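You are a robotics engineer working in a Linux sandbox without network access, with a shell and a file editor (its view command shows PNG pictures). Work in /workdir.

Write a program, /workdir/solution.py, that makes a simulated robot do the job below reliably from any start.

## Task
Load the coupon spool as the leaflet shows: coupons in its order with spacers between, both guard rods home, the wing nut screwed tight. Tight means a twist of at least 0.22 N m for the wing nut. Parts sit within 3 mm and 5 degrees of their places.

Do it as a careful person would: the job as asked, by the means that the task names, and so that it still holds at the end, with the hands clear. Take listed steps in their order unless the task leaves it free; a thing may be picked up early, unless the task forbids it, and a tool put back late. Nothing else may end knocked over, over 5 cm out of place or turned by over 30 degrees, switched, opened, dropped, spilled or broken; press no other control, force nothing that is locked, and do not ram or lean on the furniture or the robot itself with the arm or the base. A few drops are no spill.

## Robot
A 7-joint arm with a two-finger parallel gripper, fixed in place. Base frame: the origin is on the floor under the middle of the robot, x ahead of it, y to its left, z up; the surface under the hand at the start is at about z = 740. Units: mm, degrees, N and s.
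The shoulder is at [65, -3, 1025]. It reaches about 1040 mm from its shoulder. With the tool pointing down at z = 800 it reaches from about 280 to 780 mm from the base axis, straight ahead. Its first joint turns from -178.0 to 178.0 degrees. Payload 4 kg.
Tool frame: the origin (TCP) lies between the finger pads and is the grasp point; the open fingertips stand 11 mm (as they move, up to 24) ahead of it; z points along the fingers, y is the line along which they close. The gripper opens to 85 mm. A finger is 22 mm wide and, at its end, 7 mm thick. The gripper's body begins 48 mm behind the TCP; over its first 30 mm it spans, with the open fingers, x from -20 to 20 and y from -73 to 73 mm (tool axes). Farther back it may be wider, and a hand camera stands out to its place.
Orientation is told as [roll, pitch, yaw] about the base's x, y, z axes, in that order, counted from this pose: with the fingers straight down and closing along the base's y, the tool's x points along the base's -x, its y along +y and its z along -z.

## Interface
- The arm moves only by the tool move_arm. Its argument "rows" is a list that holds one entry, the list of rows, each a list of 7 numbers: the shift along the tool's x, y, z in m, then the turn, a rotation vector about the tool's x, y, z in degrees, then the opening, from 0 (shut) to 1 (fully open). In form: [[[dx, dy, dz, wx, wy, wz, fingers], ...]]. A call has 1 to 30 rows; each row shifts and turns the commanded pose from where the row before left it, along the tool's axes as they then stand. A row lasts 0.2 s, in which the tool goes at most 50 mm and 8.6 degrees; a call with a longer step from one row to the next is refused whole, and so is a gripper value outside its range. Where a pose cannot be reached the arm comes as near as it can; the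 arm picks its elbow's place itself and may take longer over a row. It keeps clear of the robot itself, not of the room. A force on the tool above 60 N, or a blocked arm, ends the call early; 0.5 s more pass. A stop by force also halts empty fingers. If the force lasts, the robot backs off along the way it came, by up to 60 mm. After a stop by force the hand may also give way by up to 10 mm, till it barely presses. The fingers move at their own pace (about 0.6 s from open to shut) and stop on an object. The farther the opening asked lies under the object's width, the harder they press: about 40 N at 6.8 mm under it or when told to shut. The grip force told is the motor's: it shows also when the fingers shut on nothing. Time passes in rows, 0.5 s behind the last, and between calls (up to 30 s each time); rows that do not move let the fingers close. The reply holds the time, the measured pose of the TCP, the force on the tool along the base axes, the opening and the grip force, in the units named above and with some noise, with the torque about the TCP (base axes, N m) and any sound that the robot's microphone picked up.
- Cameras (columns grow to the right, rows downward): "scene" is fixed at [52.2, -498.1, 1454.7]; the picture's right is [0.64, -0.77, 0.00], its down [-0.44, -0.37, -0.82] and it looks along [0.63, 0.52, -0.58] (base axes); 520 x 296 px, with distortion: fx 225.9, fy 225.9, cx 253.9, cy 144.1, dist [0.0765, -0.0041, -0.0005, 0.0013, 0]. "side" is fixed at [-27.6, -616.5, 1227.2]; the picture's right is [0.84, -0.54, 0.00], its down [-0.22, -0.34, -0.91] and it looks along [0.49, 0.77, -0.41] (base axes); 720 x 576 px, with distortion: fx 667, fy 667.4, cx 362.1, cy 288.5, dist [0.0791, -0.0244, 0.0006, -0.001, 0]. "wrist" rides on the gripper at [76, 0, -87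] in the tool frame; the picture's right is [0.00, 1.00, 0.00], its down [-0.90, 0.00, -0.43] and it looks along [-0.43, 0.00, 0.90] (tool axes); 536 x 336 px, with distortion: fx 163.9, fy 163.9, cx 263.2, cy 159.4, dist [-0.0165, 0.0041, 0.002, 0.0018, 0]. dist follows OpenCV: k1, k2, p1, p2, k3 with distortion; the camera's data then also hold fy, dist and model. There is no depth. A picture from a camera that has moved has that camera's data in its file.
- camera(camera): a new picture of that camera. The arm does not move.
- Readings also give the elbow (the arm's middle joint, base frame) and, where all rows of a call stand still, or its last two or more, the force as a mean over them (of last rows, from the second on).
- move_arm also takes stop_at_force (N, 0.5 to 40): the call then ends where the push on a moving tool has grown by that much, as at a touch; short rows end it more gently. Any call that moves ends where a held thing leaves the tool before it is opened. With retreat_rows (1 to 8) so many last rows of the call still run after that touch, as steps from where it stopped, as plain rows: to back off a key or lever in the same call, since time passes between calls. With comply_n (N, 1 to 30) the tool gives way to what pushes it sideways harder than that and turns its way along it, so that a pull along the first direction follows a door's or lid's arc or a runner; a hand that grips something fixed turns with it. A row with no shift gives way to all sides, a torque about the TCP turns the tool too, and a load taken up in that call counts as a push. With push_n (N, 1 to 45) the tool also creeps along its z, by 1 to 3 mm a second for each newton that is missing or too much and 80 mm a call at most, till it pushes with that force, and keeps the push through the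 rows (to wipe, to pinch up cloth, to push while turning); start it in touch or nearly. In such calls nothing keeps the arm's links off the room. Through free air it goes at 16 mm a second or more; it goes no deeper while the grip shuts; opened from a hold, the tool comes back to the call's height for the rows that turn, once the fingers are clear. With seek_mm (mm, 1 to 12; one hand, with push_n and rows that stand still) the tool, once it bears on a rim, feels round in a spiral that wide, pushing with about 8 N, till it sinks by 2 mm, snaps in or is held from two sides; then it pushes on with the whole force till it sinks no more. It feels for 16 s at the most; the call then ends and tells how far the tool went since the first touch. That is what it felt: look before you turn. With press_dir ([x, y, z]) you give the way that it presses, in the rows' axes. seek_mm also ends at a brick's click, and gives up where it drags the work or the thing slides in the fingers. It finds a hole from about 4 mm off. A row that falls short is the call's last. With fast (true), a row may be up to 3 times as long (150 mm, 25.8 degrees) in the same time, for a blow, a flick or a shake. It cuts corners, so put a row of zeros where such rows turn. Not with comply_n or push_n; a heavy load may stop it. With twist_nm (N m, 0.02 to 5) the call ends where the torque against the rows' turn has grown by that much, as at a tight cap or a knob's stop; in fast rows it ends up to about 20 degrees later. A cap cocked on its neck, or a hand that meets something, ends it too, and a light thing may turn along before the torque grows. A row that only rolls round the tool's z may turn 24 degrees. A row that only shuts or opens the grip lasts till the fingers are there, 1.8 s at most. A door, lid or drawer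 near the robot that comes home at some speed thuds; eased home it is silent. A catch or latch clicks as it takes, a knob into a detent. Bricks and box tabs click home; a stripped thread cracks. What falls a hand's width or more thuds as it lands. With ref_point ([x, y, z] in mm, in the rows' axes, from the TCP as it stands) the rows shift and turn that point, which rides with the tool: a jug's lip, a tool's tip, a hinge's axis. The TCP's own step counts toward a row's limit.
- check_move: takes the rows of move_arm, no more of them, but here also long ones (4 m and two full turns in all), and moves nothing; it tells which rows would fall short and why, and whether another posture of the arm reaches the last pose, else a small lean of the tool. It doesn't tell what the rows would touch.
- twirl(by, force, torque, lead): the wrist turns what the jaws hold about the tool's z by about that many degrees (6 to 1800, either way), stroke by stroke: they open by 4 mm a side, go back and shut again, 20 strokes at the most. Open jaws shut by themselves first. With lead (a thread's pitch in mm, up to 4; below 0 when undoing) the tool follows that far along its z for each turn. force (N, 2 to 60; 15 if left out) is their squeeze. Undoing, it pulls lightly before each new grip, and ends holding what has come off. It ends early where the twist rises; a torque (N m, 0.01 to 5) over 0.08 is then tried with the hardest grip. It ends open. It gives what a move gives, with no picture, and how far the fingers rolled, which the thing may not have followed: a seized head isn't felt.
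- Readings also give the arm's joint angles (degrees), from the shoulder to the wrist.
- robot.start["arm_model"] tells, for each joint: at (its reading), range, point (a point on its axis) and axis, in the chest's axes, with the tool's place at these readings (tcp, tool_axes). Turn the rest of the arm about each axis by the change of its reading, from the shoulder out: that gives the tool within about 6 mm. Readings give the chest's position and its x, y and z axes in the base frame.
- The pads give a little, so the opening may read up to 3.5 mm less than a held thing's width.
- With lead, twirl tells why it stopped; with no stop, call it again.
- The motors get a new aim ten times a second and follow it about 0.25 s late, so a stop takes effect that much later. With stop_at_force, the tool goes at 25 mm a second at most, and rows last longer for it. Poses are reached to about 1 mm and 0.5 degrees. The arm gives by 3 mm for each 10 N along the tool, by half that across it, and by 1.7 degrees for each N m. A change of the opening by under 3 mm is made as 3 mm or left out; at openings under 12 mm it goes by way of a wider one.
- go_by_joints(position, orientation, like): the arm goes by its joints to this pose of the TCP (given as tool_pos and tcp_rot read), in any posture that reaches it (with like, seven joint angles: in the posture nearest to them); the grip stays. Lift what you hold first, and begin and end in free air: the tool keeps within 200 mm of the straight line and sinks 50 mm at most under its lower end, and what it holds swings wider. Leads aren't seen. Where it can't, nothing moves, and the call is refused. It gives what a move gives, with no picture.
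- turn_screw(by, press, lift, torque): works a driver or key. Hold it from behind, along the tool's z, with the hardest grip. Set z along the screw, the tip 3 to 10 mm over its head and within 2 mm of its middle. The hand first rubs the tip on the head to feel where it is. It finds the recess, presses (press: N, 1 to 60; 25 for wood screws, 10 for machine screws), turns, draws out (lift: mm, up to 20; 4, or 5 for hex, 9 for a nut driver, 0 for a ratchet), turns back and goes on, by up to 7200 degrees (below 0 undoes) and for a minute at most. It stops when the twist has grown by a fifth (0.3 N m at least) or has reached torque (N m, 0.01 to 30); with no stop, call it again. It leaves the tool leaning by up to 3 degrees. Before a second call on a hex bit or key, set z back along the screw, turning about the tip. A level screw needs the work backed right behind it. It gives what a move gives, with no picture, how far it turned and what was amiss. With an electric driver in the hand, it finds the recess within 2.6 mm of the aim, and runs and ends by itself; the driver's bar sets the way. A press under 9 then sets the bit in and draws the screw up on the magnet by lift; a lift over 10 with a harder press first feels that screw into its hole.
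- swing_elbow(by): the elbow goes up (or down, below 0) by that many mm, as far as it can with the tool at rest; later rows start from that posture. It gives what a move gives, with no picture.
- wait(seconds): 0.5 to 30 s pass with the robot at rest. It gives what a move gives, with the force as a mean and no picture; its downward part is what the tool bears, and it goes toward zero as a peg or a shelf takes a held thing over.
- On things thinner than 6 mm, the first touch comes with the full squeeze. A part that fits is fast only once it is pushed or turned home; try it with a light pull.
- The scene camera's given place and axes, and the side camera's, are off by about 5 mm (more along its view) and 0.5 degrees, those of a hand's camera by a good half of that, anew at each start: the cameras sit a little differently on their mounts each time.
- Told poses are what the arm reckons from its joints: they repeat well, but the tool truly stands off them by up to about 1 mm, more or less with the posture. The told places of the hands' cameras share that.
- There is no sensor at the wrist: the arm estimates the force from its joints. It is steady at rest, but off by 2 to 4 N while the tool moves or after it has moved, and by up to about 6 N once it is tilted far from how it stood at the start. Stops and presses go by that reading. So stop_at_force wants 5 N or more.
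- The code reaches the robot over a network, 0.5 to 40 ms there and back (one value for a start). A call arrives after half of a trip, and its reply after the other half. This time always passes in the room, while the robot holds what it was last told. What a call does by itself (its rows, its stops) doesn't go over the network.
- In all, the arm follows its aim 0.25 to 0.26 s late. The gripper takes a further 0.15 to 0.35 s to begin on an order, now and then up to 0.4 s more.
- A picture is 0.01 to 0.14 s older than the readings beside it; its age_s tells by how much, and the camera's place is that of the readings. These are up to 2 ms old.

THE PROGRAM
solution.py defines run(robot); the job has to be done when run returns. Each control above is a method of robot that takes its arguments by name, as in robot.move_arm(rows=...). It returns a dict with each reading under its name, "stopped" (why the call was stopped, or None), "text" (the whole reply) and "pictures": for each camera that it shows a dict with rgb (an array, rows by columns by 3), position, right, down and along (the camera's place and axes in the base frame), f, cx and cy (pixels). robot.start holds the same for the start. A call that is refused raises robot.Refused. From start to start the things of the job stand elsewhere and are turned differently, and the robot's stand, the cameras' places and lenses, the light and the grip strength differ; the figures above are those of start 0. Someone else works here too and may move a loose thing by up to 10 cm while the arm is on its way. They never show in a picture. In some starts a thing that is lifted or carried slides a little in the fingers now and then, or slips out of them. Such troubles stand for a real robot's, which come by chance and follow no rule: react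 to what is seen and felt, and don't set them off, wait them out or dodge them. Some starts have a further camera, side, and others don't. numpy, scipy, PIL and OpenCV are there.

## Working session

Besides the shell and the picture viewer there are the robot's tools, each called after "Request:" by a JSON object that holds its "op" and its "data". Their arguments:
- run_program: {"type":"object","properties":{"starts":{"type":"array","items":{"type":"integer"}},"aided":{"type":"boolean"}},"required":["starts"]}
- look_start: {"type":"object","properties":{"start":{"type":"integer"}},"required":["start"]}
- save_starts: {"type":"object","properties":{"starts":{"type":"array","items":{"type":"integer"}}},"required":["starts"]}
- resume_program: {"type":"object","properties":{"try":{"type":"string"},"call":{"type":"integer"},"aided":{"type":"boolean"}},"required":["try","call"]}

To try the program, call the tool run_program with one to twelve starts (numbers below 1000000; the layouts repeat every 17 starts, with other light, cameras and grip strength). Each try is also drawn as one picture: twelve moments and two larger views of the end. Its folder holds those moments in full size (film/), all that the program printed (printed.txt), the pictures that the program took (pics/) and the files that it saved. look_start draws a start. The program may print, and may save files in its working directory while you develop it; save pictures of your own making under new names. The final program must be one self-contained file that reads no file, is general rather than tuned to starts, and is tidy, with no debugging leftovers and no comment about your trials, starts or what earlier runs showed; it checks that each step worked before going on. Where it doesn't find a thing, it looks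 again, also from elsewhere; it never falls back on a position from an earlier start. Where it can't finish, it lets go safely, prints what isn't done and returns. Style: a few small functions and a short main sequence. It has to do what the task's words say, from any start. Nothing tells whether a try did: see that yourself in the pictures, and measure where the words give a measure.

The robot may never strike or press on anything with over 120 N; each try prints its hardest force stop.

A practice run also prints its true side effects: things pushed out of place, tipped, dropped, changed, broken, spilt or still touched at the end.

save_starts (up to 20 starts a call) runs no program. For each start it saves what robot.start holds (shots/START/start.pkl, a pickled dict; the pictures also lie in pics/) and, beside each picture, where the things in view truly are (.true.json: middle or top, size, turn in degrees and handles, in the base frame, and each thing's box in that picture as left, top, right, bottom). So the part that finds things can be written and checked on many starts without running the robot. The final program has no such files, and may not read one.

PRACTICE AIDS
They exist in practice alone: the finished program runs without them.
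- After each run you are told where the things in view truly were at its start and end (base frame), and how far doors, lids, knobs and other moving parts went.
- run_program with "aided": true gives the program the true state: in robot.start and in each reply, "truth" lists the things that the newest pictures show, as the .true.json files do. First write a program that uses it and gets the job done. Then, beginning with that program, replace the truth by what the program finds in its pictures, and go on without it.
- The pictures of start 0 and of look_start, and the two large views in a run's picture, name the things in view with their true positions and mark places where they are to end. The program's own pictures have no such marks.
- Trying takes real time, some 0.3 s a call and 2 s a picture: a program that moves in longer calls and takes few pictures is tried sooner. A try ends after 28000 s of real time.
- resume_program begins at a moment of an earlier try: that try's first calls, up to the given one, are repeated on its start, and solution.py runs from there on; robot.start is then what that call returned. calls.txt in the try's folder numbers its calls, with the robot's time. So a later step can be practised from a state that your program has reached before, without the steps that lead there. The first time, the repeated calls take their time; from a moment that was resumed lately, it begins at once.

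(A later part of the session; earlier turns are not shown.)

```bash
cd /workdir && sed -n 1,270p src/f_steps.py
```

```text
# ---------------------------------------------------------------- looking round

def view_from(cell, tool):
    travel(cell, in_reach(tool))
    cell.arm.unwind()
    return cell.look()


def above(point, height, spin=0):
    return hand_pose((point[0], point[1], BENCH + height), bearing(point - SHOULDER) + spin)


def scan_bench(cell, shift):
    """Pictures along two arcs over the bench, but for those from which the robot's stand keeps the arm."""
    side, views = -1 if cell.loose and bearing(cell.base.at - SHOULDER) < -15 else 1, []
    cell.arm.opening = cell.arm.opening if cell.held else 85
    for out, azimuths in ((200, (95, 55, 15, -25)), (440, (-20, 5, 30, 55, 80))):
        for azimuth in azimuths:
            with suppress(Blocked):
                views.append(view_from(cell, from_polar(out, side * (azimuth + shift), BENCH + 320, 0, 0, 20, 0)))
    if len(views) < 6:
        raise Trouble("the arm cannot get over the bench")
    return views


def find_fixtures(cell, views, masks):
    """Finds base, board, holder and leaflet. The base's ends are alike, so it keeps the way it faced."""
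    found = find_things(views, masks, FIXTURES)
    if not found or found[0].name != "base":
        raise Trouble("the spool base was not found")
    if cell.loose and found[0].pose[:3, 0] @ cell.base.pose[:3, 0] < 0:
        found[0].pose = found[0].pose @ pose(turn=180 * UP)
    cell.loose = found
    follow_base(cell)


def calibrate(cell, views, close):
    """Finds how the wrist camera really sits, from the survey and close views of the base."""
    marks = cell.named("base", "board") + find_things(views, colour_map(views, None), ["bar"], cell.things)
    others = marks + cell.named("leaflet")
    fit(marks, views + close, others, spans=np.geomspace(14, 1.5, 20), calibrate=True)
    if min(quality(cell.base, [view], others) for view in close) < 0.42:
        raise Trouble("the pictures of the base do not agree")
    find_fixtures(cell, views, colour_map(views, None))


def survey(cell, attempt):
    """Looks over the whole bench, each time from somewhat elsewhere, and finds what is still loose."""
    shift, first = -(7 * attempt % 16), cell.clutter is None
    views = scan_bench(cell, shift)
    find_fixtures(cell, views, colour_map(views, cell.clutter))
    close = [view_from(cell, overhead(cell, above(cell.base.at, CLEAR + 15, spin + shift))) for spin in (110, 0, -110)]
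    if first:
        calibrate(cell, views, close)
    masks = colour_map(views, cell.clutter)
    cell.loose += find_things(views + close, masks, STEPS[len(cell.fitted) + bool(cell.held):], cell.things)
    cell.free = MAP_CELLS[::24, ::24][~grown(~(masks["bench"] | masks["any"]), 70)[::24, ::24]]
    if first:
        complete = len(cell.loose) == len(FIXTURES + STEPS)
        cell.clutter = grown(masks["any"] & ~footprints(cell.loose, 30), 8) & complete


def follow_base(cell):
    for thing, place in cell.fitted.items():
        thing.pose = cell.base.pose @ place


def shows(cell, thing, view):
    return view.outline(thing, cell.things)[2].sum() > 80


def remeasure(cell, thing, views, reach, guesses, swing=None):
    """Measures a thing near its pose, and from the guesses if that fits poorly. Returns the quality."""
    others, trial = [t for t in cell.things if t is not thing], Thing(thing.name, thing.pose)
    support = locate(thing, views, others, reach, swing=swing)
    better = support < 0.7 and guesses and locate(trial, views, others, reach + 2, guesses)
    if better and better > support + 0.08:
        thing.pose, support = trial.pose, better
    return support


def measure_part(cell, part, views, reach):
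    """Measures a loose part; a standing one shows best in the last view alone.

    One that fell may rest otherwise than it seemed, or aslant.
    """
    others, telling = [t for t in cell.things if t is not part], views[-1:] if part.upright else views
    guesses = [] if part.name in FLAT_PARTS else resting_poses(part, others)
    support = remeasure(cell, part, telling, reach, guesses)
    if support < enough(part.name) or is_perched(part, others) and len(views) > 1:
        trial = Thing(part.name, part.pose)
        fit([trial], views, others, ANYHOW, (8, 6, 4, 3, 2, 1.5, 1.5)[3 * (support > enough(part.name)):])
        if quality(trial, views[-1:], others) > max(support, 0.7):
            part.pose = trial.pose
        elif support < enough(part.name):
            raise Trouble(f"the {part.name} is not where it was")


def check_surroundings(cell, view):
    """Makes sure that the tall things near the hand still stand where they stood."""
    for tall in cell.named("base", "holder"):
        if norm((tall.at - view.tool[:3, 3])[:2]) < 280 and shows(cell, tall, view):
            others = [t for t in cell.things if t is not tall]
            if locate(Thing(tall.name, tall.pose), [view], others, 5) < enough(tall.name):
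                raise Trouble(f"the {tall.name} is not where it was")


def bar_lead(cell):
    return bearing(cell.fitted[cell.named("bar")[0]][:3, 0])


def bar_poses(cell):
    """How the top bar may rest on the stack: a knock can turn it round the post, and a rod can drag it aslant."""
    level = raised(cell.base.pose, COLLAR + sum(t.kind.thick for t in cell.fitted if t.name != "bar"))
    slopes = () if any(t.name == "nut" for t in cell.fitted) else (-JAMMED, JAMMED)
    return every_turn(level, 3) + [level @ pose(2 * UP, (bar_lead(cell) + turn) * UP) @ pose(turn=(0, slope, 0))
                                   for turn in around(6, 2) for slope in slopes]


def measure_spool(cell, views, reach, swing=None):
    """Measures the base, and first the top bar once it is on: that shows best where the post is."""
    base, bars = cell.base, [t for t in cell.fitted if t.name == "bar"]
    for bar in bars:
        if remeasure(cell, bar, views, reach, bar_poses(cell), swing) < 0.42:
            raise Trouble("the top bar is not where it was")
        base.pose[:2, 3] = bar.at[:2]
    if not bars or any(shows(cell, base, view) for view in views):
        if remeasure(cell, base, views, 1 if bars else reach, [], swing or reach) < 0.42:
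            raise Trouble("the base is not where it was")
    cell.fitted.update({bar: inv(base.pose) @ bar.pose for bar in bars})
    follow_base(cell)


def measure_load(cell, view):
    """Measures where the held part is in the hand; it may have slid down or swung. False if it is not made out."""
    load, heading, best = view.load[0], heading_of(view.tool), 0
    search(load, [view], [], heading, y=around(1, 0.5), rx=around(4, 0.25) if load.name == "rod" else [0])
    start = load.pose
    for ranges in ({"x": around(1, 0.5), "ry": around(2, 0.5)}, {"z": around(8, 0.5) - 4, "ry": around(20, 0.5)}):
        load.pose = start
        search(load, [view], [], heading, y=around(0.5, 0.5), **ranges)
        fit([load], [view], [], np.array([0.8, 0.8, 1.5, 2, 2, 2]), (2, 1.5, 1.5, 1.5))
        support = quality(load, [view], [])
        if best < 0.7 and support > max(best + 0.08, 0.45):
            cell.held.pose, best = inv(view.tool) @ load.pose, support
    return best > 0


# ---------------------------------------------------------------- handling parts

def approach(cell, thing):
    """Brings the open hand to just over the thing, measuring it on the way down. Returns the grip."""
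    def as_planned():
        tools, others = way_down(grip_pose(cell, thing, grip)), [t for t in cell.things if t is not thing]
        return (norm(numbers(inv(planned) @ thing.pose)[3:]) < 12
                and crowding(tools, grip.hold.width + grip.spare, others, 0.5) < np.inf)

    for _ in range(3):
        grip, planned = plan_grip(cell, thing), thing.pose
        cell.arm.opening = min(85, grip.hold.width + 40)
        views = [view_from(cell, overhead(cell, grip_pose(cell, thing, grip)))]
        measure_part(cell, thing, views, 7)
        check_surroundings(cell, views[0])
        if as_planned():
            cell.arm.opening = grip.hold.width + grip.spare
            cell.arm.slide(raised(grip_pose(cell, thing, grip), 32))
            measure_part(cell, thing, views + [cell.look()], 3)
        if as_planned():
            return grip
    raise Trouble(f"it is unclear how the {thing.name} lies")


def pick(cell, thing):
    arm, grip = cell.arm, approach(cell, thing)
    tool, width, shift = grip_pose(cell, thing, grip), grip.hold.width, sidestep(cell, thing)
    arm.slide(raised(tool, 28))
    if arm.feel(tool) > 2.5:
        raise Trouble(f"the fingers met something beside the {thing.name}")
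    arm.set_opening(width - 8)
    if abs(arm.width - width) > 3.6:
        arm.set_opening(width + grip.spare)
        raise Trouble(f"the {thing.name} was not gripped squarely")
    cell.loose.remove(thing)
    cell.held, cell.grip, cell.origin = held_as(thing, arm.tool), grip, shift @ thing.pose
    arm.move(line(arm.aim, shift @ arm.aim, 8) + line(shift @ arm.aim, raised(shift @ arm.aim, LIFT), 12))


def let_go(cell):
    cell.arm.set_opening(cell.grip.hold.width + 12)
    cell.held = None
    cell.arm.slide(raised(cell.arm.aim, 30), 15)


def set_down(cell, tool):
    """Lowers the held part to this pose of the tool, or till it touches, and lets go."""
    travel(cell, raised(tool, LIFT))
    cell.arm.feel(tool)
    let_go(cell)


def put_back(cell):
    set_down(cell, cell.origin @ inv(cell.held.pose))


def rearrange(cell):
    """Stands the held part up, or lays it so that it is easier to take. Returns it as it then rests."""
    tool, part = plan_set_down(cell), cell.held
    set_down(cell, tool)
    part.pose = tool @ part.pose
    if abs(part.pose[2, 2]) > 0.7:
        part.pose = pose((*part.middle[:2], BENCH), bearing(part.pose[:3, 0]) * UP)
    cell.loose.append(part)
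    return part


def uncover(cell, part):
    """Moves aside what lies on or hangs over the part, or what may hide it if it was not found."""
    def covers(thing):
        if not part:
            return is_perched(thing, cell.loose)
        return thing.middle[2] > part.middle[2] + 1 and (footprints([thing], 0) & footprints([part], 0)).sum() > 2

    for thing in sorted([t for t in cell.loose if t.kind.holds and covers(t)], key=lambda t: -t.middle[2]):
        pick(cell, thing)
        rearrange(cell)


def fetch(cell, name):
    """Picks up the part of this name that is nearest to the spool, so that it can go on."""
    part = min([t for t in cell.loose if t.name == name], key=lambda t: norm(t.at - cell.base.at), default=None)
    uncover(cell, part)
    if not part:
        raise Trouble(f"the {name} was not found")
    for _ in range(4):
        pick(cell, part)
        if goes_on(part, cell.held, cell.grip) and plan_place(cell, cell.held, cell.grip)[0] < np.inf:
            return
        part = rearrange(cell)
    raise Trouble(f"the {name} cannot be brought upright")


def beside(cell, tool):
    """A pose near this one at which the camera sees the held part against the bare bench."""
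    tip = cell.held.pose @ pose(-SHAFT * UP * (cell.held.name == "rod"))

    def backdrop(pose_):
        eye, point = (pose_ @ CAMERA_ON_TOOL)[:3, 3], (pose_ @ tip)[:3, 3]
        spot = point + (point - eye) * (point[2] - BENCH) / max(eye[2] - point[2], 20)
        sight = np.linspace(point, spot, 8)[3:]
        return min(s.gap(placed(inv(t.pose), sight)) for t in cell.things for s in t.kind.solids)

    shifts = [pose(turn=way * UP)[:3, 0] * far for far in (50, 75) for way in ANY_WAY[::2]]
    return max((in_reach(pose(shift) @ tool) for shift in shifts), key=lambda p: min(backdrop(p), 25))


def line_up(cell, offset):
    """Brings the held part to just above its post or hole, measuring both. Returns its turn, or None."""
    arm, (_, turn) = cell.arm, plan_place(cell, cell.held, cell.grip)
    if turn is None:
        return None
    first = view_from(cell, beside(cell, overhead(cell, place_pose(cell, cell.held, turn, -22))))
    measure_spool(cell, [first], 8)
    if not measure_load(cell, first):
        return None
    cell.held.pose = pose((*offset, 0)) @ cell.held.pose
    arm.move(line(arm.aim, place_pose(cell, cell.held, turn, -22)))
    arm.slide(place_pose(cell, cell.held, turn, -8), 10)
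    measure_spool(cell, [first, cell.look()], 2)
    arm.slide(place_pose(cell, cell.held, turn, -5))
```

```bash
cd /workdir && sed -n 271,520p src/f_steps.py
```

```text
    return turn


def lower(cell, turn):
    """Lowers the held part as far as the hand can follow it. Backs out if it sticks."""
    arm, start, depth = cell.arm, cell.arm.aim, 10
    near, entry = [cell.base] + list(cell.fitted)[-3:], seat(cell, cell.held.name)[1]
    while depth + 2 <= entry and min(clearance(place_pose(cell, cell.held, turn, depth + 1), opening, near)
                                     for opening in (cell.grip.hold.width, cell.grip.hold.width + 12)) > 2:
        depth += 1
    if arm.feel(place_pose(cell, cell.held, turn, depth), 8) < 4:
        return True
    arm.slide(start, 12)
    return False


def is_there(cell, part, view, reach, least):
    """Measures a part on the spool. True if its own edges show, and not those that it would hide."""
    guesses = every_turn(part.pose, 3) if part.name in ("bar", "nut") else []
    support = locate(part, [view], cell.things, reach, guesses)
    under = [t for t in (cell.base, *cell.fitted) if t.name not in ("rod", "nut")][-1]
    found, total = evidence(under, [view], cell.things) - evidence(under, [view], cell.things + [part])
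    return support > max(least, 0.27 + 0.5 * found / max(total, 1))


def level_bar(cell, bar):
    """Presses the raised end of the top bar down with shut fingers."""
    end = bar.pose @ pose((ROD_HOLE * np.sign(bar.pose[2, 0]), 0, 0))
    tool = above(end[:3, 3], COLLAR + sum(t.kind.thick for t in cell.fitted) + fingertips(0) + 0.5)
    cell.arm.opening = 0
    travel(cell, raised(tool, LIFT))
    cell.arm.feel(tool, 15)
    cell.arm.slide(raised(tool, LIFT))


def view_of_seat(cell, name, spin):
    """A picture of the place of the next part, with the spool measured and its top bar level."""
    for _ in range(3):
        cell.arm.opening = 85
        view = view_from(cell, above((cell.base.pose @ seat(cell, name)[0])[:3, 3], CLEAR + 15, spin))
        measure_spool(cell, [view], 5)
        slanting = [t for t in cell.fitted if t.name == "bar" and abs(t.pose[2, 0]) > 0.1]
        if not slanting:
            return view
        level_bar(cell, *slanting)
    raise Trouble("the top bar stays jammed")


def confirm(cell, name, least=0.42):
    """Looks whether the part sits in its place, and if so counts it as fitted."""
    for spin in (0, 90):
        view = view_of_seat(cell, name, spin)
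        place = cell.base.pose @ seat(cell, name)[0]
        part = Thing(name, place)
        if is_there(cell, part, view, 1.5, least) and norm(part.at - place[:3, 3]) < 3.2:
            cell.fitted[part] = inv(cell.base.pose) @ part.pose
            return True
    return False


def straighten_rod(cell):
    """A rod that fell into the top bar may stand beside its hole in the base; two pinches set it upright."""
    proud = cell.base.pose @ seat(cell, "rod")[0] @ pose(12 * UP)
    if not is_there(cell, Thing("rod", proud), cell.look(), 6, 0.5):
        return False
    for ways in (ALONG, ACROSS):
        straddle(cell, Thing("rod", proud), ways)
        cell.arm.set_opening(13)
        cell.arm.set_opening(30)
    if not confirm(cell, "rod"):
        raise Trouble("the rod does not drop into the base")
    return True


def fell_into_place(cell, name):
    """Whether a part that was lost sight of is on the spool. The bare post looks much like a spacer's hole."""
    return confirm(cell, name, 0.62 if name == "spacer" else 0.42) or name == "rod" and straighten_rod(cell)


def fit_part(cell, name, again):
    """One step of the leaflet: fetches the part and puts it on, feeling round a little if it sticks."""
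    if not cell.held:
        if again and fell_into_place(cell, name):
            return
        if name in ("rod", "nut") and abs(bar_lead(cell)) > ASKEW:
            turn_bar(cell, 0)
        fetch(cell, name)
    for offset in ((0, 0), (1.3, 0), (-1.3, 0), (0, 1.3), (0, -1.3)):
        turn = line_up(cell, offset) if cell.held.name == name else None
        if turn is None:
            break
        if lower(cell, turn):
            let_go(cell)
            if not confirm(cell, name):
                raise Trouble(f"the {name} is not seen in its place")
            return
    put_back(cell)
    raise Trouble(f"the {name} would not go on")


# ---------------------------------------------------------------- the wing nut

def measure_nut(cell, nut):
    """Measures spool and nut. Returns the pose for gripping its hub, wound up for a stroke and leant into reach."""
    view = cell.look()
    measure_spool(cell, [view], 4, 20)
    if locate(nut, [view], cell.things, 1, every_turn(nut.pose, 6)) < 0.4:
        raise Trouble("the nut is not seen on the post")
    nut.pose[:2, 3] = cell.base.at[:2]
    cell.fitted[nut] = inv(cell.base.pose) @ nut.pose
    tool = min((grip_pose(cell, nut, Grip(nut.kind.holds[0], way)) for way in ACROSS),
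               key=lambda tool: abs(to_polar(tool)[3] - 50))
    lean = np.degrees(np.cross(UP, (in_reach(tool) - tool)[:3, 3]) / WRIST)
    return pose(nut.middle, lean) @ pose(-nut.middle) @ tool


def straddle(cell, thing, ways):
    """Lowers the open fingers round a part on the spool, closing in the easiest of these ways."""
    tools = [grip_pose(cell, thing, Grip(thing.kind.holds[0], way, lean)) for way in ways for lean in around(24, 8)]
    descend(cell, min(tools, key=lambda tool: strain(cell, tool, LIFT)))


def descend(cell, tool):
    cell.arm.opening = 54
    travel(cell, raised(tool, 30))
    if cell.arm.feel(tool) > 2.5:
        raise Trouble("the fingers met something on the spool")


def turn_bar(cell, lead):
    """Pushes one end of the top bar round the post with one finger, till it stands at this angle to the base."""
    arm, bar, turn = cell.arm, cell.named("bar")[0], lead - bar_lead(cell)
    end = min((bar.pose @ pose(turn=way * UP) @ pose((ROD_HOLE, 0, 0)) for way in ALONG),
              key=lambda frame: abs(norm((frame[:3, 3] - SHOULDER)[:2]) - 480))
    straddle(cell, Thing("bar", end), ACROSS)
    start, play = arm.aim, pose(end[:3, 1] * np.sign(turn) * (arm.width - bar.kind.size[1]) / 2)

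    def swung(share):
        return bar.pose @ pose(turn=share * turn * UP) @ inv(bar.pose)

    arm.move(line(start, play @ start, 2) + sampled(lambda share: swung(share) @ play @ start, 2))
    arm.slide(swung(1) @ start, 5)
    cell.fitted[bar] = cell.fitted[bar] @ pose(turn=turn * UP)
    follow_base(cell)


def stroke(cell, nut, bar):
    """Turns the gripped nut as far as the wrist goes, or till the bar lags. True once it is tight.

    It is also tight when it takes the whole spool round with it, which needs more twist still.
    """
    arm, facing, lag = cell.arm, bearing(cell.base.pose[:3, 0]), min(bar_lead(cell) - 1, -1.3)
    for _ in range(int((to_polar(arm.aim)[3] + 110) / 15)):
        arm.follow(line(arm.aim, arm.aim @ pose(turn=15 * UP)))
        gap = (cell.fitted[nut] - cell.fitted[bar])[2, 3] - bar.kind.thick
        cell.fitted[nut] = cell.fitted[nut] @ pose(-min(gap, PITCH * 15 / 360) * UP, -15 * UP)
        if gap < 1.6 or arm.reading["wrist_torque"][2] > TIGHT / 2:
            twist = arm.twist()
            if twist > TIGHT:
                return True
            measure_spool(cell, [cell.look()], 4, 20)
            if wrap(facing - bearing(cell.base.pose[:3, 0])) > (3 if twist > TIGHT / 2 else 8):
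                return True
            if bar_lead(cell) < lag:
                break
    return False


def tighten(cell, *_):
    """Screws the nut down by its hub, half a turn at a time. It is eased if the top bar cannot be set square."""
    arm, nut, bar, tight = cell.arm, cell.named("nut")[0], cell.named("bar")[0], False
    travel(cell, in_reach(above(cell.base.at, CLEAR + 15)))
    descend(cell, measure_nut(cell, nut))
    for _ in range(30):
        tool = measure_nut(cell, nut)
        if tight and abs(bar_lead(cell)) < ASKEW:
            return arm.slide(raised(arm.aim, 30), 15)
        if not -1 < bar_lead(cell) < ASKEW:
            turn_bar(cell, BAR_LEAD if bar_lead(cell) < 0 else 0)
            descend(cell, tool)
            tool = measure_nut(cell, nut)
        halfway = arm.aim @ pose(turn=(to_polar(arm.aim)[3] - to_polar(tool)[3]) / 2 * UP)
        arm.move(line(arm.aim, halfway)[:-1] + line(halfway, tool))
        arm.set_opening(10)
        askew = abs(bar_lead(cell)) > ASKEW
        if askew:
            arm.follow(line(arm.aim, arm.aim @ pose(turn=-20 * UP)))
        tight = arm.width < 24 and not askew and stroke(cell, nut, bar)
        arm.set_opening(54)
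    raise Trouble("the nut does not come tight")


def check_rods(cell, *_):
    """Looks once more that both rods are home: the top bar can drag them out of the base as it turns."""
    measure_spool(cell, [cell.look()], 4, 20)
    cell.fitted = {thing: place for thing, place in cell.fitted.items() if thing.name != "rod"}
    if not all(fell_into_place(cell, "rod") for _ in range(2)):
        raise Trouble("a rod is not home")


# ---------------------------------------------------------------- the job

def take_stock(cell, what, trouble):
    """Notes a trouble, and whether the hand still holds its part."""
    print(f"Trouble with the {what}: {trouble}")
    cell.failed.append(cell.arm.aim)
    if cell.held and cell.arm.width < cell.grip.hold.width - 4:
        cell.held = None
    if not cell.held and cell.arm.width < 30:
        cell.arm.set_opening(30)


def persist(cell, step, name):
    """Does a step; after any trouble it looks over the bench and tries again."""
    for attempt in range(10):
        try:
            if attempt or cell.clutter is None:
                survey(cell, attempt)
            return step(cell, name, attempt > 0)
        except (Trouble, cell.arm.robot.Refused) as trouble:
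            take_stock(cell, name, trouble)
    raise Trouble(f"the {name} could not be done")


def withdraw(cell):
    """Puts back what the hand may still hold, and takes the hand clear."""
    for _ in range(3):
        try:
            if cell.held:
                put_back(cell)
            return cell.arm.slide(overhead(cell, cell.arm.aim, 60))
        except (Trouble, cell.arm.robot.Refused) as trouble:
            take_stock(cell, "way out", trouble)


def run(robot):
    cell = Cell(robot)
    jobs = [(fit_part, name) for name in STEPS] + [(tighten, "tightening"), (check_rods, "rod check")]
    try:
        while jobs:
            persist(cell, *jobs[0])
            del jobs[0]
        print("The spool is loaded and its nut is tight.")
    except Trouble as trouble:
        print(f"Not done: {', '.join(name for _, name in jobs)}; {trouble}.")
    withdraw(cell)
```

```bash
cd /workdir && cp solution.py solution_final_candidate1.py && md5sum solution.py && grep -nE "open\(|truth|pickle|np\.load|imread|imwrite|VERDICT" solution.py
```

```text
b320ce7838c7f23cac8a3942f618d670  solution.py
```

Request:
{"op": "run_program", "data": {"starts": [208,209,210,211,212,213,214,215,216,217], "aided": false}}

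```text
start 208: the program ran to its end; ended at 858 s after 621 calls; force stops 0; side effects: none; picture: runs/053_start208/film.png
truly, at the start (base frame, mm): spool base middle [561.0, 392.0, 817.0], turned -123.0 degrees; copper disc coupon middle [288.0, 478.0, 764.0], turned 120.0 degrees; spool spacer middle [438.0, 220.0, 747.0], turned -108.0 degrees; scaled disc coupon middle [353.0, 617.0, 764.0], turned 120.0 degrees; spool spacer middle [493.0, 144.0, 747.0], turned 111.0 degrees; brass disc coupon middle [208.0, 531.0, 764.0], turned 120.0 degrees; spool spacer middle [553.0, 111.0, 747.0], turned 102.0 degrees; coated disc coupon middle [360.0, 521.0, 764.0], turned 120.0 degrees; spool spacer middle [546.0, 166.0, 747.0], turned 141.0 degrees; aluminium disc coupon middle [281.0, 574.0, 764.0], turned 120.0 degrees; spool spacer middle [574.0, 222.0, 747.0], turned 155.0 degrees; top bar middle [410.0, 417.0, 745.0], turned 41.0 degrees; guard rod middle [695.0, 209.0, 818.0], turned 116.0 degrees; guard rod middle [721.0, 155.0, 818.0], turned 116.0 degrees; wing nut middle [668.0, 348.0, 752.0], turned 9.0 degrees; coupon peg board middle [302.0, 537.0, 754.0], turned -60.0 degrees
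truly, at the end (base frame, mm): spool base middle [560.0, 392.0, 817.0], turned -127.0 degrees; copper disc coupon middle [561.0, 392.0, 773.0], turned 96.0 degrees; spool spacer middle [560.0, 392.0, 801.0], turned -103.0 degrees; scaled disc coupon middle [561.0, 392.0, 792.0], turned 97.0 degrees; spool spacer middle [560.0, 392.0, 839.0], turned 131.0 degrees; brass disc coupon middle [561.0, 392.0, 811.0], turned 73.0 degrees; spool spacer middle [561.0, 392.0, 858.0], turned 123.0 degrees; coated disc coupon middle [560.0, 391.0, 830.0], turned 95.0 degrees; spool spacer middle [561.0, 391.0, 820.0], turned 128.0 degrees; aluminium disc coupon middle [560.0, 392.0, 849.0], turned 73.0 degrees; spool spacer middle [561.0, 392.0, 783.0], turned 153.0 degrees; top bar middle [561.0, 392.0, 870.0], turned 53.0 degrees; guard rod middle [524.0, 344.0, 819.0], turned 138.0 degrees; guard rod middle [597.0, 440.0, 819.0], turned 142.0 degrees; wing nut middle [560.0, 392.0, 887.0], turned -98.0 degrees; leaflet middle [693.0, 653.0, 873.0], turned -45.0 degrees
The spool is loaded and its nut is tight.

start 209: the program ran to its end; ended at 1171 s after 798 calls; force stops 0; side effects: none; picture: runs/053_start209/film.png
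truly, at the start (base frame, mm): spool base middle [502.0, 430.0, 817.0], turned -55.0 degrees; copper disc coupon middle [228.0, 476.0, 764.0], turned 141.0 degrees; spool spacer middle [451.0, 272.0, 747.0], turned 122.0 degrees; scaled disc coupon middle [241.0, 628.0, 764.0], turned 141.0 degrees; spool spacer middle [659.0, 198.0, 747.0], turned -173.0 degrees; brass disc coupon middle [135.0, 498.0, 764.0], turned 141.0 degrees; spool spacer middle [533.0, 138.0, 747.0], turned 124.0 degrees; coated disc coupon middle [281.0, 542.0, 764.0], turned 141.0 degrees; spool spacer middle [483.0, 317.0, 747.0], turned 98.0 degrees; aluminium disc coupon middle [188.0, 563.0, 764.0], turned 141.0 degrees; spool spacer middle [508.0, 241.0, 747.0], turned 147.0 degrees; top bar middle [307.0, 319.0, 745.0], turned 121.0 degrees; guard rod middle [655.0, 390.0, 818.0], turned 154.0 degrees; guard rod middle [709.0, 365.0, 818.0], turned 154.0 degrees; wing nut middle [568.0, 268.0, 752.0], turned 30.0 degrees; coupon peg board middle [221.0, 536.0, 754.0], turned -39.0 degrees
truly, at the end (base frame, mm): spool base middle [503.0, 431.0, 817.0], turned -56.0 degrees; copper disc coupon middle [502.0, 431.0, 773.0], turned 108.0 degrees; spool spacer middle [502.0, 430.0, 801.0], turned 137.0 degrees; scaled disc coupon middle [502.0, 432.0, 792.0], turned 75.0 degrees; spool spacer middle [503.0, 431.0, 839.0], turned -141.0 degrees; brass disc coupon middle [503.0, 431.0, 811.0], turned 103.0 degrees; spool spacer middle [503.0, 431.0, 858.0], turned 155.0 degrees; coated disc coupon middle [503.0, 431.0, 830.0], turned 110.0 degrees; spool spacer middle [503.0, 431.0, 783.0], turned 114.0 degrees; aluminium disc coupon middle [502.0, 431.0, 849.0], turned 111.0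 degrees; spool spacer middle [502.0, 430.0, 820.0], turned 166.0 degrees; top bar middle [503.0, 431.0, 870.0], turned 122.0 degrees; guard rod middle [470.0, 482.0, 819.0], turned -174.0 degrees; guard rod middle [535.0, 381.0, 819.0], turned 178.0 degrees; wing nut middle [503.0, 431.0, 887.0], turned -72.0 degrees; leaflet middle [731.0, 602.0, 873.0], turned -41.0 degrees
Trouble with the scaled: the part slipped out of the fingers
Trouble with the scaled: the part slipped out of the fingers
Trouble with the rod: the part slipped out of the fingers
Trouble with the rod: the rod was not found
The spool is loaded and its nut is tight.

start 210: the program ran to its end; ended at 920 s after 649 calls; force stops 0; side effects: none; picture: runs/053_start210/film.png
truly, at the start (base frame, mm): spool base middle [452.0, 173.0, 817.0], turned -173.0 degrees; copper disc coupon middle [470.0, 339.0, 764.0], turned 91.0 degrees; spool spacer middle [301.0, -50.0, 747.0], turned 93.0 degrees; scaled disc coupon middle [594.0, 428.0, 764.0], turned 91.0 degrees; spool spacer middle [271.0, -118.0, 747.0], turned 173.0 degrees; brass disc coupon middle [426.0, 424.0, 764.0], turned 91.0 degrees; spool spacer middle [319.0, -101.0, 747.0], turned 64.0 degrees; coated disc coupon middle [554.0, 341.0, 764.0], turned 91.0 degrees; spool spacer middle [422.0, -59.0, 747.0], turned 73.0 degrees; aluminium disc coupon middle [510.0, 426.0, 764.0], turned 91.0 degrees; spool spacer middle [375.0, -87.0, 747.0], turned 147.0 degrees; top bar middle [398.0, 20.0, 745.0], turned 177.0 degrees; guard rod middle [479.0, -139.0, 818.0], turned 69.0 degrees; guard rod middle [458.0, -195.0, 818.0], turned 69.0 degrees; wing nut middle [558.0, -5.0, 752.0], turned -5.0 degrees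; coupon peg board middle [511.0, 383.0, 754.0], turned -89.0 degrees
truly, at the end (base frame, mm): spool base middle [452.0, 173.0, 817.0], turned 178.0 degrees; copper disc coupon middle [452.0, 174.0, 773.0], turned 59.0 degrees; spool spacer middle [451.0, 174.0, 801.0], turned 128.0 degrees; scaled disc coupon middle [451.0, 174.0, 792.0], turned 62.0 degrees; spool spacer middle [452.0, 173.0, 858.0], turned -142.0 degrees; brass disc coupon middle [451.0, 174.0, 811.0], turned 62.0 degrees; spool spacer middle [451.0, 173.0, 839.0], turned 99.0 degrees; coated disc coupon middle [452.0, 173.0, 830.0], turned 70.0 degrees; spool spacer middle [452.0, 174.0, 783.0], turned 108.0 degrees; aluminium disc coupon middle [452.0, 174.0, 849.0], turned 64.0 degrees; spool spacer middle [451.0, 173.0, 820.0], turned 162.0 degrees; top bar middle [452.0, 174.0, 870.0], turned 177.0 degrees; guard rod middle [512.0, 171.0, 819.0], turned 100.0 degrees; guard rod middle [392.0, 177.0, 819.0], turned 99.0 degrees; wing nut middle [452.0, 173.0, 887.0], turned 152.0 degrees; coupon peg board middle [511.0, 383.0, 754.0], turned -89.0 degrees
Trouble with the nut: the part slipped out of the fingers
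The spool is loaded and its nut is tight.

start 211: the program ran to its end; ended at 895 s after 640 calls; force stops 0; side effects: none; picture: runs/053_start211/film.png
truly, at the start (base frame, mm): spool base middle [405.0, 550.0, 817.0], turned 60.0 degrees; copper disc coupon middle [278.0, 611.0, 764.0], turned 149.0 degrees; spool spacer middle [354.0, 325.0, 747.0], turned -152.0 degrees; scaled disc coupon middle [270.0, 763.0, 764.0], turned 149.0 degrees; spool spacer middle [529.0, 271.0, 747.0], turned 135.0 degrees; brass disc coupon middle [183.0, 620.0, 764.0], turned 149.0 degrees; spool spacer middle [407.0, 190.0, 747.0], turned 116.0 degrees; coated disc coupon middle [322.0, 682.0, 764.0], turned 149.0 degrees; spool spacer middle [334.0, 282.0, 747.0], turned 152.0 degrees; aluminium disc coupon middle [227.0, 691.0, 764.0], turned 149.0 degrees; spool spacer middle [419.0, 323.0, 747.0], turned 136.0 degrees; top bar middle [275.0, 413.0, 745.0], turned 6.0 degrees; guard rod middle [585.0, 394.0, 818.0], turned 125.0 degrees; guard rod middle [619.0, 345.0, 818.0], turned 125.0 degrees; wing nut middle [495.0, 400.0, 752.0], turned 15.0 degrees; rod holder middle [600.0, 369.0, 760.0], turned -55.0 degrees
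truly, at the end (base frame, mm): spool base middle [407.0, 550.0, 817.0], turned 47.0 degrees; copper disc coupon middle [407.0, 550.0, 773.0], turned 120.0 degrees; spool spacer middle [406.0, 549.0, 801.0], turned -171.0 degrees; scaled disc coupon middle [407.0, 550.0, 792.0], turned 107.0 degrees; spool spacer middle [407.0, 550.0, 839.0], turned 165.0 degrees; brass disc coupon middle [406.0, 549.0, 811.0], turned 113.0 degrees; spool spacer middle [407.0, 549.0, 858.0], turned 132.0 degrees; coated disc coupon middle [406.0, 549.0, 830.0], turned 119.0 degrees; spool spacer middle [407.0, 549.0, 820.0], turned 149.0 degrees; aluminium disc coupon middle [407.0, 549.0, 849.0], turned 118.0 degrees; spool spacer middle [407.0, 549.0, 783.0], turned 130.0 degrees; top bar middle [407.0, 550.0, 870.0], turned 46.0 degrees; guard rod middle [366.0, 506.0, 819.0], turned 146.0 degrees; guard rod middle [448.0, 593.0, 819.0], turned 141.0 degrees; wing nut middle [407.0, 550.0, 887.0], turned -96.0 degrees; coupon peg board middle [263.0, 669.0, 754.0], turned -31.0 degrees
The spool is loaded and its nut is tight.

start 212: the program ran to its end; ended at 899 s after 634 calls; force stops 0; side effects: none; picture: runs/053_start212/film.png
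truly, at the start (base frame, mm): spool base middle [443.0, 397.0, 817.0], turned 164.0 degrees; copper disc coupon middle [248.0, 487.0, 764.0], turned 113.0 degrees; spool spacer middle [368.0, 177.0, 747.0], turned 134.0 degrees; scaled disc coupon middle [331.0, 615.0, 764.0], turned 113.0 degrees; spool spacer middle [419.0, 217.0, 747.0], turned 109.0 degrees; brass disc coupon middle [176.0, 550.0, 764.0], turned 113.0 degrees; spool spacer middle [545.0, 81.0, 747.0], turned 162.0 degrees; coated disc coupon middle [325.0, 519.0, 764.0], turned 113.0 degrees; spool spacer middle [428.0, 159.0, 747.0], turned 108.0 degrees; aluminium disc coupon middle [254.0, 582.0, 764.0], turned 113.0 degrees; spool spacer middle [499.0, 100.0, 747.0], turned 52.0 degrees; top bar middle [294.0, 265.0, 745.0], turned -61.0 degrees; guard rod middle [661.0, 310.0, 818.0], turned 145.0 degrees; guard rod middle [710.0, 276.0, 818.0], turned 145.0 degrees; wing nut middle [564.0, 320.0, 749.0], turned -24.0 degrees; coupon peg board middle [270.0, 543.0, 754.0], turned -67.0 degrees
truly, at the end (base frame, mm): spool base middle [443.0, 398.0, 817.0], turned 156.0 degrees; copper disc coupon middle [443.0, 398.0, 773.0], turned 57.0 degrees; spool spacer middle [443.0, 397.0, 801.0], turned -173.0 degrees; scaled disc coupon middle [443.0, 398.0, 792.0], turned 99.0 degrees; spool spacer middle [442.0, 397.0, 783.0], turned 112.0 degrees; brass disc coupon middle [443.0, 398.0, 811.0], turned 67.0 degrees; spool spacer middle [443.0, 398.0, 858.0], turned 180.0 degrees; coated disc coupon middle [444.0, 397.0, 830.0], turned 88.0 degrees; spool spacer middle [442.0, 397.0, 820.0], turned 113.0 degrees; aluminium disc coupon middle [443.0, 398.0, 849.0], turned 65.0 degrees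; spool spacer middle [443.0, 398.0, 839.0], turned 68.0 degrees; top bar middle [443.0, 398.0, 870.0], turned 155.0 degrees; guard rod middle [498.0, 373.0, 819.0], turned 154.0 degrees; guard rod middle [389.0, 422.0, 819.0], turned 156.0 degrees; wing nut middle [443.0, 398.0, 887.0], turned 79.0 degrees; coupon peg board middle [270.0, 543.0, 754.0], turned -67.0 degrees
The spool is loaded and its nut is tight.

start 213: the program ran to its end; ended at 891 s after 633 calls; force stops 0; side effects: none; picture: runs/053_start213/film.png
truly, at the start (base frame, mm): spool base middle [539.0, 416.0, 817.0], turned -127.0 degrees; copper disc coupon middle [278.0, 452.0, 764.0], turned 127.0 degrees; spool spacer middle [447.0, 219.0, 747.0], turned 144.0 degrees; scaled disc coupon middle [326.0, 596.0, 764.0], turned 127.0 degrees; spool spacer middle [427.0, 165.0, 747.0], turned 148.0 degrees; brass disc coupon middle [192.0, 495.0, 764.0], turned 127.0 degrees; spool spacer middle [629.0, 67.0, 747.0], turned 147.0 degrees; coated disc coupon middle [345.0, 503.0, 764.0], turned 127.0 degrees; spool spacer middle [593.0, 212.0, 747.0], turned 80.0 degrees; aluminium disc coupon middle [259.0, 546.0, 764.0], turned 127.0 degrees; spool spacer middle [522.0, 83.0, 747.0], turned -3.0 degrees; top bar middle [350.0, 285.0, 745.0], turned 111.0 degrees; guard rod middle [699.0, 245.0, 818.0], turned 128.0 degrees; guard rod middle [735.0, 198.0, 818.0], turned 128.0 degrees; wing nut middle [658.0, 373.0, 749.0], turned 174.0 degrees; banana plug middle [747.0, -134.0, 746.0], turned 135.0 degrees
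truly, at the end (base frame, mm): spool base middle [542.0, 414.0, 817.0], turned -135.0 degrees; copper disc coupon middle [542.0, 414.0, 773.0], turned 91.0 degrees; spool spacer middle [541.0, 414.0, 801.0], turned 147.0 degrees; scaled disc coupon middle [542.0, 414.0, 792.0], turned 77.0 degrees; spool spacer middle [542.0, 414.0, 820.0], turned 147.0 degrees; brass disc coupon middle [542.0, 414.0, 811.0], turned 82.0 degrees; spool spacer middle [542.0, 414.0, 858.0], turned 174.0 degrees; coated disc coupon middle [542.0, 414.0, 830.0], turned 92.0 degrees; spool spacer middle [542.0, 414.0, 783.0], turned 55.0 degrees; aluminium disc coupon middle [542.0, 414.0, 849.0], turned 79.0 degrees; spool spacer middle [542.0, 414.0, 839.0], turned 8.0 degrees; top bar middle [542.0, 414.0, 870.0], turned 44.0 degrees; guard rod middle [500.0, 372.0, 819.0], turned 131.0 degrees; guard rod middle [585.0, 456.0, 819.0], turned 135.0 degrees; wing nut middle [542.0, 414.0, 887.0], turned -107.0 degrees; leaflet middle [819.0, 503.0, 873.0], turned -48.0 degrees
The spool is loaded and its nut is tight.

start 214: the program ran to its end; ended at 853 s after 611 calls; force stops 0; side effects: none; picture: runs/053_start214/film.png
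truly, at the start (base frame, mm): spool base middle [417.0, 342.0, 817.0], turned 28.0 degrees; copper disc coupon middle [195.0, 380.0, 764.0], turned 132.0 degrees; spool spacer middle [381.0, 118.0, 747.0], turned 124.0 degrees; scaled disc coupon middle [231.0, 528.0, 764.0], turned 132.0 degrees; spool spacer middle [451.0, 116.0, 747.0], turned 145.0 degrees; brass disc coupon middle [106.0, 415.0, 764.0], turned 132.0 degrees; spool spacer middle [418.0, 74.0, 747.0], turned 136.0 degrees; coated disc coupon middle [257.0, 436.0, 764.0], turned 132.0 degrees; spool spacer middle [497.0, 219.0, 747.0], turned -62.0 degrees; aluminium disc coupon middle [169.0, 472.0, 764.0], turned 132.0 degrees; spool spacer middle [516.0, 177.0, 747.0], turned -128.0 degrees; top bar middle [302.0, 205.0, 745.0], turned 81.0 degrees; guard rod middle [643.0, 221.0, 818.0], turned 98.0 degrees; guard rod middle [651.0, 161.0, 818.0], turned 98.0 degrees; wing nut middle [479.0, 274.0, 752.0], turned 37.0 degrees; leaflet middle [480.0, 605.0, 873.0], turned -38.0 degrees
truly, at the end (base frame, mm): spool base middle [418.0, 342.0, 817.0], turned 23.0 degrees; copper disc coupon middle [419.0, 342.0, 773.0], turned 101.0 degrees; spool spacer middle [417.0, 342.0, 820.0], turned 156.0 degrees; scaled disc coupon middle [418.0, 343.0, 792.0], turned 98.0 degrees; spool spacer middle [418.0, 342.0, 839.0], turned 164.0 degrees; brass disc coupon middle [418.0, 342.0, 811.0], turned 76.0 degrees; spool spacer middle [418.0, 343.0, 858.0], turned 155.0 degrees; coated disc coupon middle [418.0, 343.0, 830.0], turned 107.0 degrees; spool spacer middle [419.0, 343.0, 783.0], turned -100.0 degrees; aluminium disc coupon middle [418.0, 343.0, 849.0], turned 92.0 degrees; spool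 spacer middle [419.0, 342.0, 802.0], turned -115.0 degrees; top bar middle [418.0, 343.0, 870.0], turned 22.0 degrees; guard rod middle [474.0, 365.0, 819.0], turned 112.0 degrees; guard rod middle [363.0, 320.0, 819.0], turned 111.0 degrees; wing nut middle [418.0, 342.0, 887.0], turned -10.0 degrees; coupon peg board middle [198.0, 440.0, 754.0], turned -48.0 degrees
The spool is loaded and its nut is tight.

start 215: the program ran to its end; ended at 1266 s after 816 calls; force stops 0; side effects: none; picture: runs/053_start215/film.png
truly, at the start (base frame, mm): spool base middle [384.0, 365.0, 817.0], turned -76.0 degrees; copper disc coupon middle [210.0, 425.0, 764.0], turned 136.0 degrees; spool spacer middle [354.0, 140.0, 747.0], turned 142.0 degrees; scaled disc coupon middle [236.0, 575.0, 764.0], turned 136.0 degrees; spool spacer middle [385.0, 112.0, 747.0], turned 134.0 degrees; brass disc coupon middle [119.0, 454.0, 764.0], turned 136.0 degrees; spool spacer middle [493.0, 92.0, 747.0], turned -62.0 degrees; coated disc coupon middle [269.0, 485.0, 764.0], turned 136.0 degrees; spool spacer middle [403.0, 195.0, 747.0], turned 142.0 degrees; aluminium disc coupon middle [177.0, 514.0, 764.0], turned 136.0 degrees; spool spacer middle [443.0, 118.0, 747.0], turned 140.0 degrees; top bar middle [290.0, 286.0, 745.0], turned 134.0 degrees; guard rod middle [547.0, 173.0, 818.0], turned 141.0 degrees; guard rod middle [594.0, 136.0, 818.0], turned 141.0 degrees; wing nut middle [485.0, 290.0, 752.0], turned 62.0 degrees; rod holder middle [569.0, 154.0, 760.0], turned -39.0 degrees
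truly, at the end (base frame, mm): spool base middle [383.0, 365.0, 817.0], turned -77.0 degrees; copper disc coupon middle [383.0, 365.0, 773.0], turned 101.0 degrees; spool spacer middle [383.0, 365.0, 801.0], turned -164.0 degrees; scaled disc coupon middle [382.0, 365.0, 792.0], turned 101.0 degrees; spool spacer middle [382.0, 365.0, 820.0], turned 161.0 degrees; brass disc coupon middle [383.0, 365.0, 811.0], turned -175.0 degrees; spool spacer middle [383.0, 366.0, 858.0], turned -22.0 degrees; coated disc coupon middle [383.0, 366.0, 830.0], turned 118.0 degrees; spool spacer middle [383.0, 365.0, 783.0], turned 158.0 degrees; aluminium disc coupon middle [382.0, 365.0, 849.0], turned 99.0 degrees; spool spacer middle [382.0, 365.0, 839.0], turned -177.0 degrees; top bar middle [383.0, 366.0, 870.0], turned 101.0 degrees; guard rod middle [395.0, 307.0, 819.0], turned -71.0 degrees; guard rod middle [371.0, 424.0, 819.0], turned 180.0 degrees; wing nut middle [383.0, 365.0, 887.0], turned -2.0 degrees; leaflet middle [522.0, 581.0, 873.0], turned -32.0 degrees
Trouble with the brass: the part slipped out of the fingers
Trouble with the bar: the part slipped out of the fingers
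Trouble with the bar: the bar is not where it was
Trouble with the rod: the part slipped out of the fingers
The spool is loaded and its nut is tight.

start 216: the program ran to its end; ended at 920 s after 658 calls; force stops 0; side effects: none; picture: runs/053_start216/film.png
truly, at the start (base frame, mm): spool base middle [501.0, 475.0, 817.0], turned 30.0 degrees; copper disc coupon middle [259.0, 564.0, 764.0], turned 120.0 degrees; spool spacer middle [522.0, 353.0, 747.0], turned -21.0 degrees; scaled disc coupon middle [324.0, 702.0, 764.0], turned 120.0 degrees; spool spacer middle [475.0, 201.0, 747.0], turned 157.0 degrees; brass disc coupon middle [179.0, 617.0, 764.0], turned 120.0 degrees; spool spacer middle [636.0, 204.0, 747.0], turned 149.0 degrees; coated disc coupon middle [331.0, 606.0, 764.0], turned 120.0 degrees; spool spacer middle [457.0, 248.0, 747.0], turned 156.0 degrees; aluminium disc coupon middle [252.0, 659.0, 764.0], turned 120.0 degrees; spool spacer middle [549.0, 234.0, 747.0], turned 154.0 degrees; top bar middle [339.0, 349.0, 745.0], turned 139.0 degrees; guard rod middle [643.0, 356.0, 818.0], turned 109.0 degrees; guard rod middle [662.0, 299.0, 818.0], turned 109.0 degrees; wing nut middle [540.0, 296.0, 752.0], turned 27.0 degrees
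truly, at the end (base frame, mm): spool base middle [480.0, 528.0, 817.0], turned 24.0 degrees; copper disc coupon middle [480.0, 529.0, 773.0], turned 86.0 degrees; spool spacer middle [479.0, 529.0, 783.0], turned -19.0 degrees; scaled disc coupon middle [480.0, 529.0, 792.0], turned 80.0 degrees; spool spacer middle [480.0, 529.0, 839.0], turned 161.0 degrees; brass disc coupon middle [479.0, 529.0, 811.0], turned 81.0 degrees; spool spacer middle [480.0, 528.0, 858.0], turned 155.0 degrees; coated disc coupon middle [480.0, 529.0, 830.0], turned 97.0 degrees; spool spacer middle [480.0, 528.0, 801.0], turned 124.0 degrees; aluminium disc coupon middle [480.0, 528.0, 849.0], turned 81.0 degrees; spool spacer middle [480.0, 528.0, 820.0], turned 158.0 degrees; top bar middle [480.0, 528.0, 870.0], turned 23.0 degrees; guard rod middle [535.0, 552.0, 819.0], turned 142.0 degrees; guard rod middle [425.0, 505.0, 819.0], turned 147.0 degrees; wing nut middle [480.0, 528.0, 887.0], turned -98.0 degrees; leaflet middle [571.0, 723.0, 873.0], turned -46.0 degrees
Trouble with the copper: the pictures of the base do not agree
The spool is loaded and its nut is tight.

start 217: the program ran to its end; ended at 844 s after 622 calls; force stops 0; side effects: none; picture: runs/053_start217/film.png
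truly, at the start (base frame, mm): spool base middle [523.0, -38.0, 817.0], turned 126.0 degrees; copper disc coupon middle [402.0, 147.0, 764.0], turned 108.0 degrees; spool spacer middle [443.0, -162.0, 747.0], turned -92.0 degrees; scaled disc coupon middle [497.0, 267.0, 764.0], turned 108.0 degrees; spool spacer middle [255.0, -169.0, 747.0], turned 92.0 degrees; brass disc coupon middle [336.0, 216.0, 764.0], turned 108.0 degrees; spool spacer middle [281.0, -222.0, 747.0], turned 57.0 degrees; coated disc coupon middle [482.0, 172.0, 764.0], turned 108.0 degrees; spool spacer middle [370.0, -164.0, 747.0], turned 128.0 degrees; aluminium disc coupon middle [416.0, 241.0, 764.0], turned 108.0 degrees; spool spacer middle [448.0, -217.0, 747.0], turned 165.0 degrees; top bar middle [318.0, -53.0, 745.0], turned 73.0 degrees; guard rod middle [611.0, -290.0, 818.0], turned 53.0 degrees; guard rod middle [574.0, -338.0, 818.0], turned 53.0 degrees; wing nut middle [539.0, -222.0, 752.0], turned 5.0 degrees; coupon peg board middle [429.0, 200.0, 754.0], turned -72.0 degrees
truly, at the end (base frame, mm): spool base middle [523.0, -37.0, 817.0], turned 123.0 degrees; copper disc coupon middle [523.0, -37.0, 773.0], turned 65.0 degrees; spool spacer middle [522.0, -37.0, 783.0], turned -74.0 degrees; scaled disc coupon middle [523.0, -37.0, 792.0], turned 66.0 degrees; spool spacer middle [523.0, -37.0, 839.0], turned 122.0 degrees; brass disc coupon middle [523.0, -37.0, 811.0], turned 44.0 degrees; spool spacer middle [523.0, -38.0, 858.0], turned 86.0 degrees; coated disc coupon middle [523.0, -38.0, 830.0], turned 64.0 degrees; spool spacer middle [523.0, -38.0, 820.0], turned 140.0 degrees; aluminium disc coupon middle [523.0, -37.0, 849.0], turned 62.0 degrees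; spool spacer middle [523.0, -38.0, 801.0], turned -178.0 degrees; top bar middle [523.0, -37.0, 870.0], turned 122.0 degrees; guard rod middle [555.0, -88.0, 819.0], turned 58.0 degrees; guard rod middle [491.0, 14.0, 819.0], turned 97.0 degrees; wing nut middle [523.0, -37.0, 887.0], turned -145.0 degrees; coupon peg board middle [429.0, 200.0, 754.0], turned -72.0 degrees
The spool is loaded and its nut is tight.
```

```bash
cd /workdir && ls runs/053_start209 && ls runs/053_start209/film && tail -30 runs/053_start209/calls.txt && cat runs/053_start209/printed.txt | head
```

```text
calls.txt
film
film.png
pics
printed.txt
solution.py
00_0s.png
01_37s.png
02_94s.png
03_136s.png
04_197s.png
05_291s.png
06_363s.png
07_503s.png
08_718s.png
09_887s.png
10_1042s.png
11_1171s.png
769 1138.0 s move_arm
770 1139.0 s wait
771 1139.1 s camera
772 1140.6 s move_arm
773 1140.6 s camera
774 1147.5 s move_arm
775 1149.0 s move_arm
776 1150.1 s move_arm
777 1151.2 s wait
778 1151.2 s camera
779 1152.5 s move_arm
780 1153.5 s wait
781 1153.5 s camera
782 1154.9 s move_arm
783 1155.9 s wait
784 1156.0 s camera
785 1157.3 s move_arm
786 1158.3 s wait
787 1158.3 s camera
788 1159.7 s move_arm
789 1160.7 s wait
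790 1162.1 s move_arm
791 1162.1 s camera
792 1164.0 s move_arm
793 1164.0 s camera
794 1166.6 s move_arm
795 1166.6 s camera
796 1169.8 s move_arm
797 1169.9 s camera
798 1171.2 s move_arm
Trouble with the scaled: the part slipped out of the fingers
Trouble with the scaled: the part slipped out of the fingers
Trouble with the rod: the part slipped out of the fingers
Trouble with the rod: the rod was not found
The spool is loaded and its nut is tight.
```

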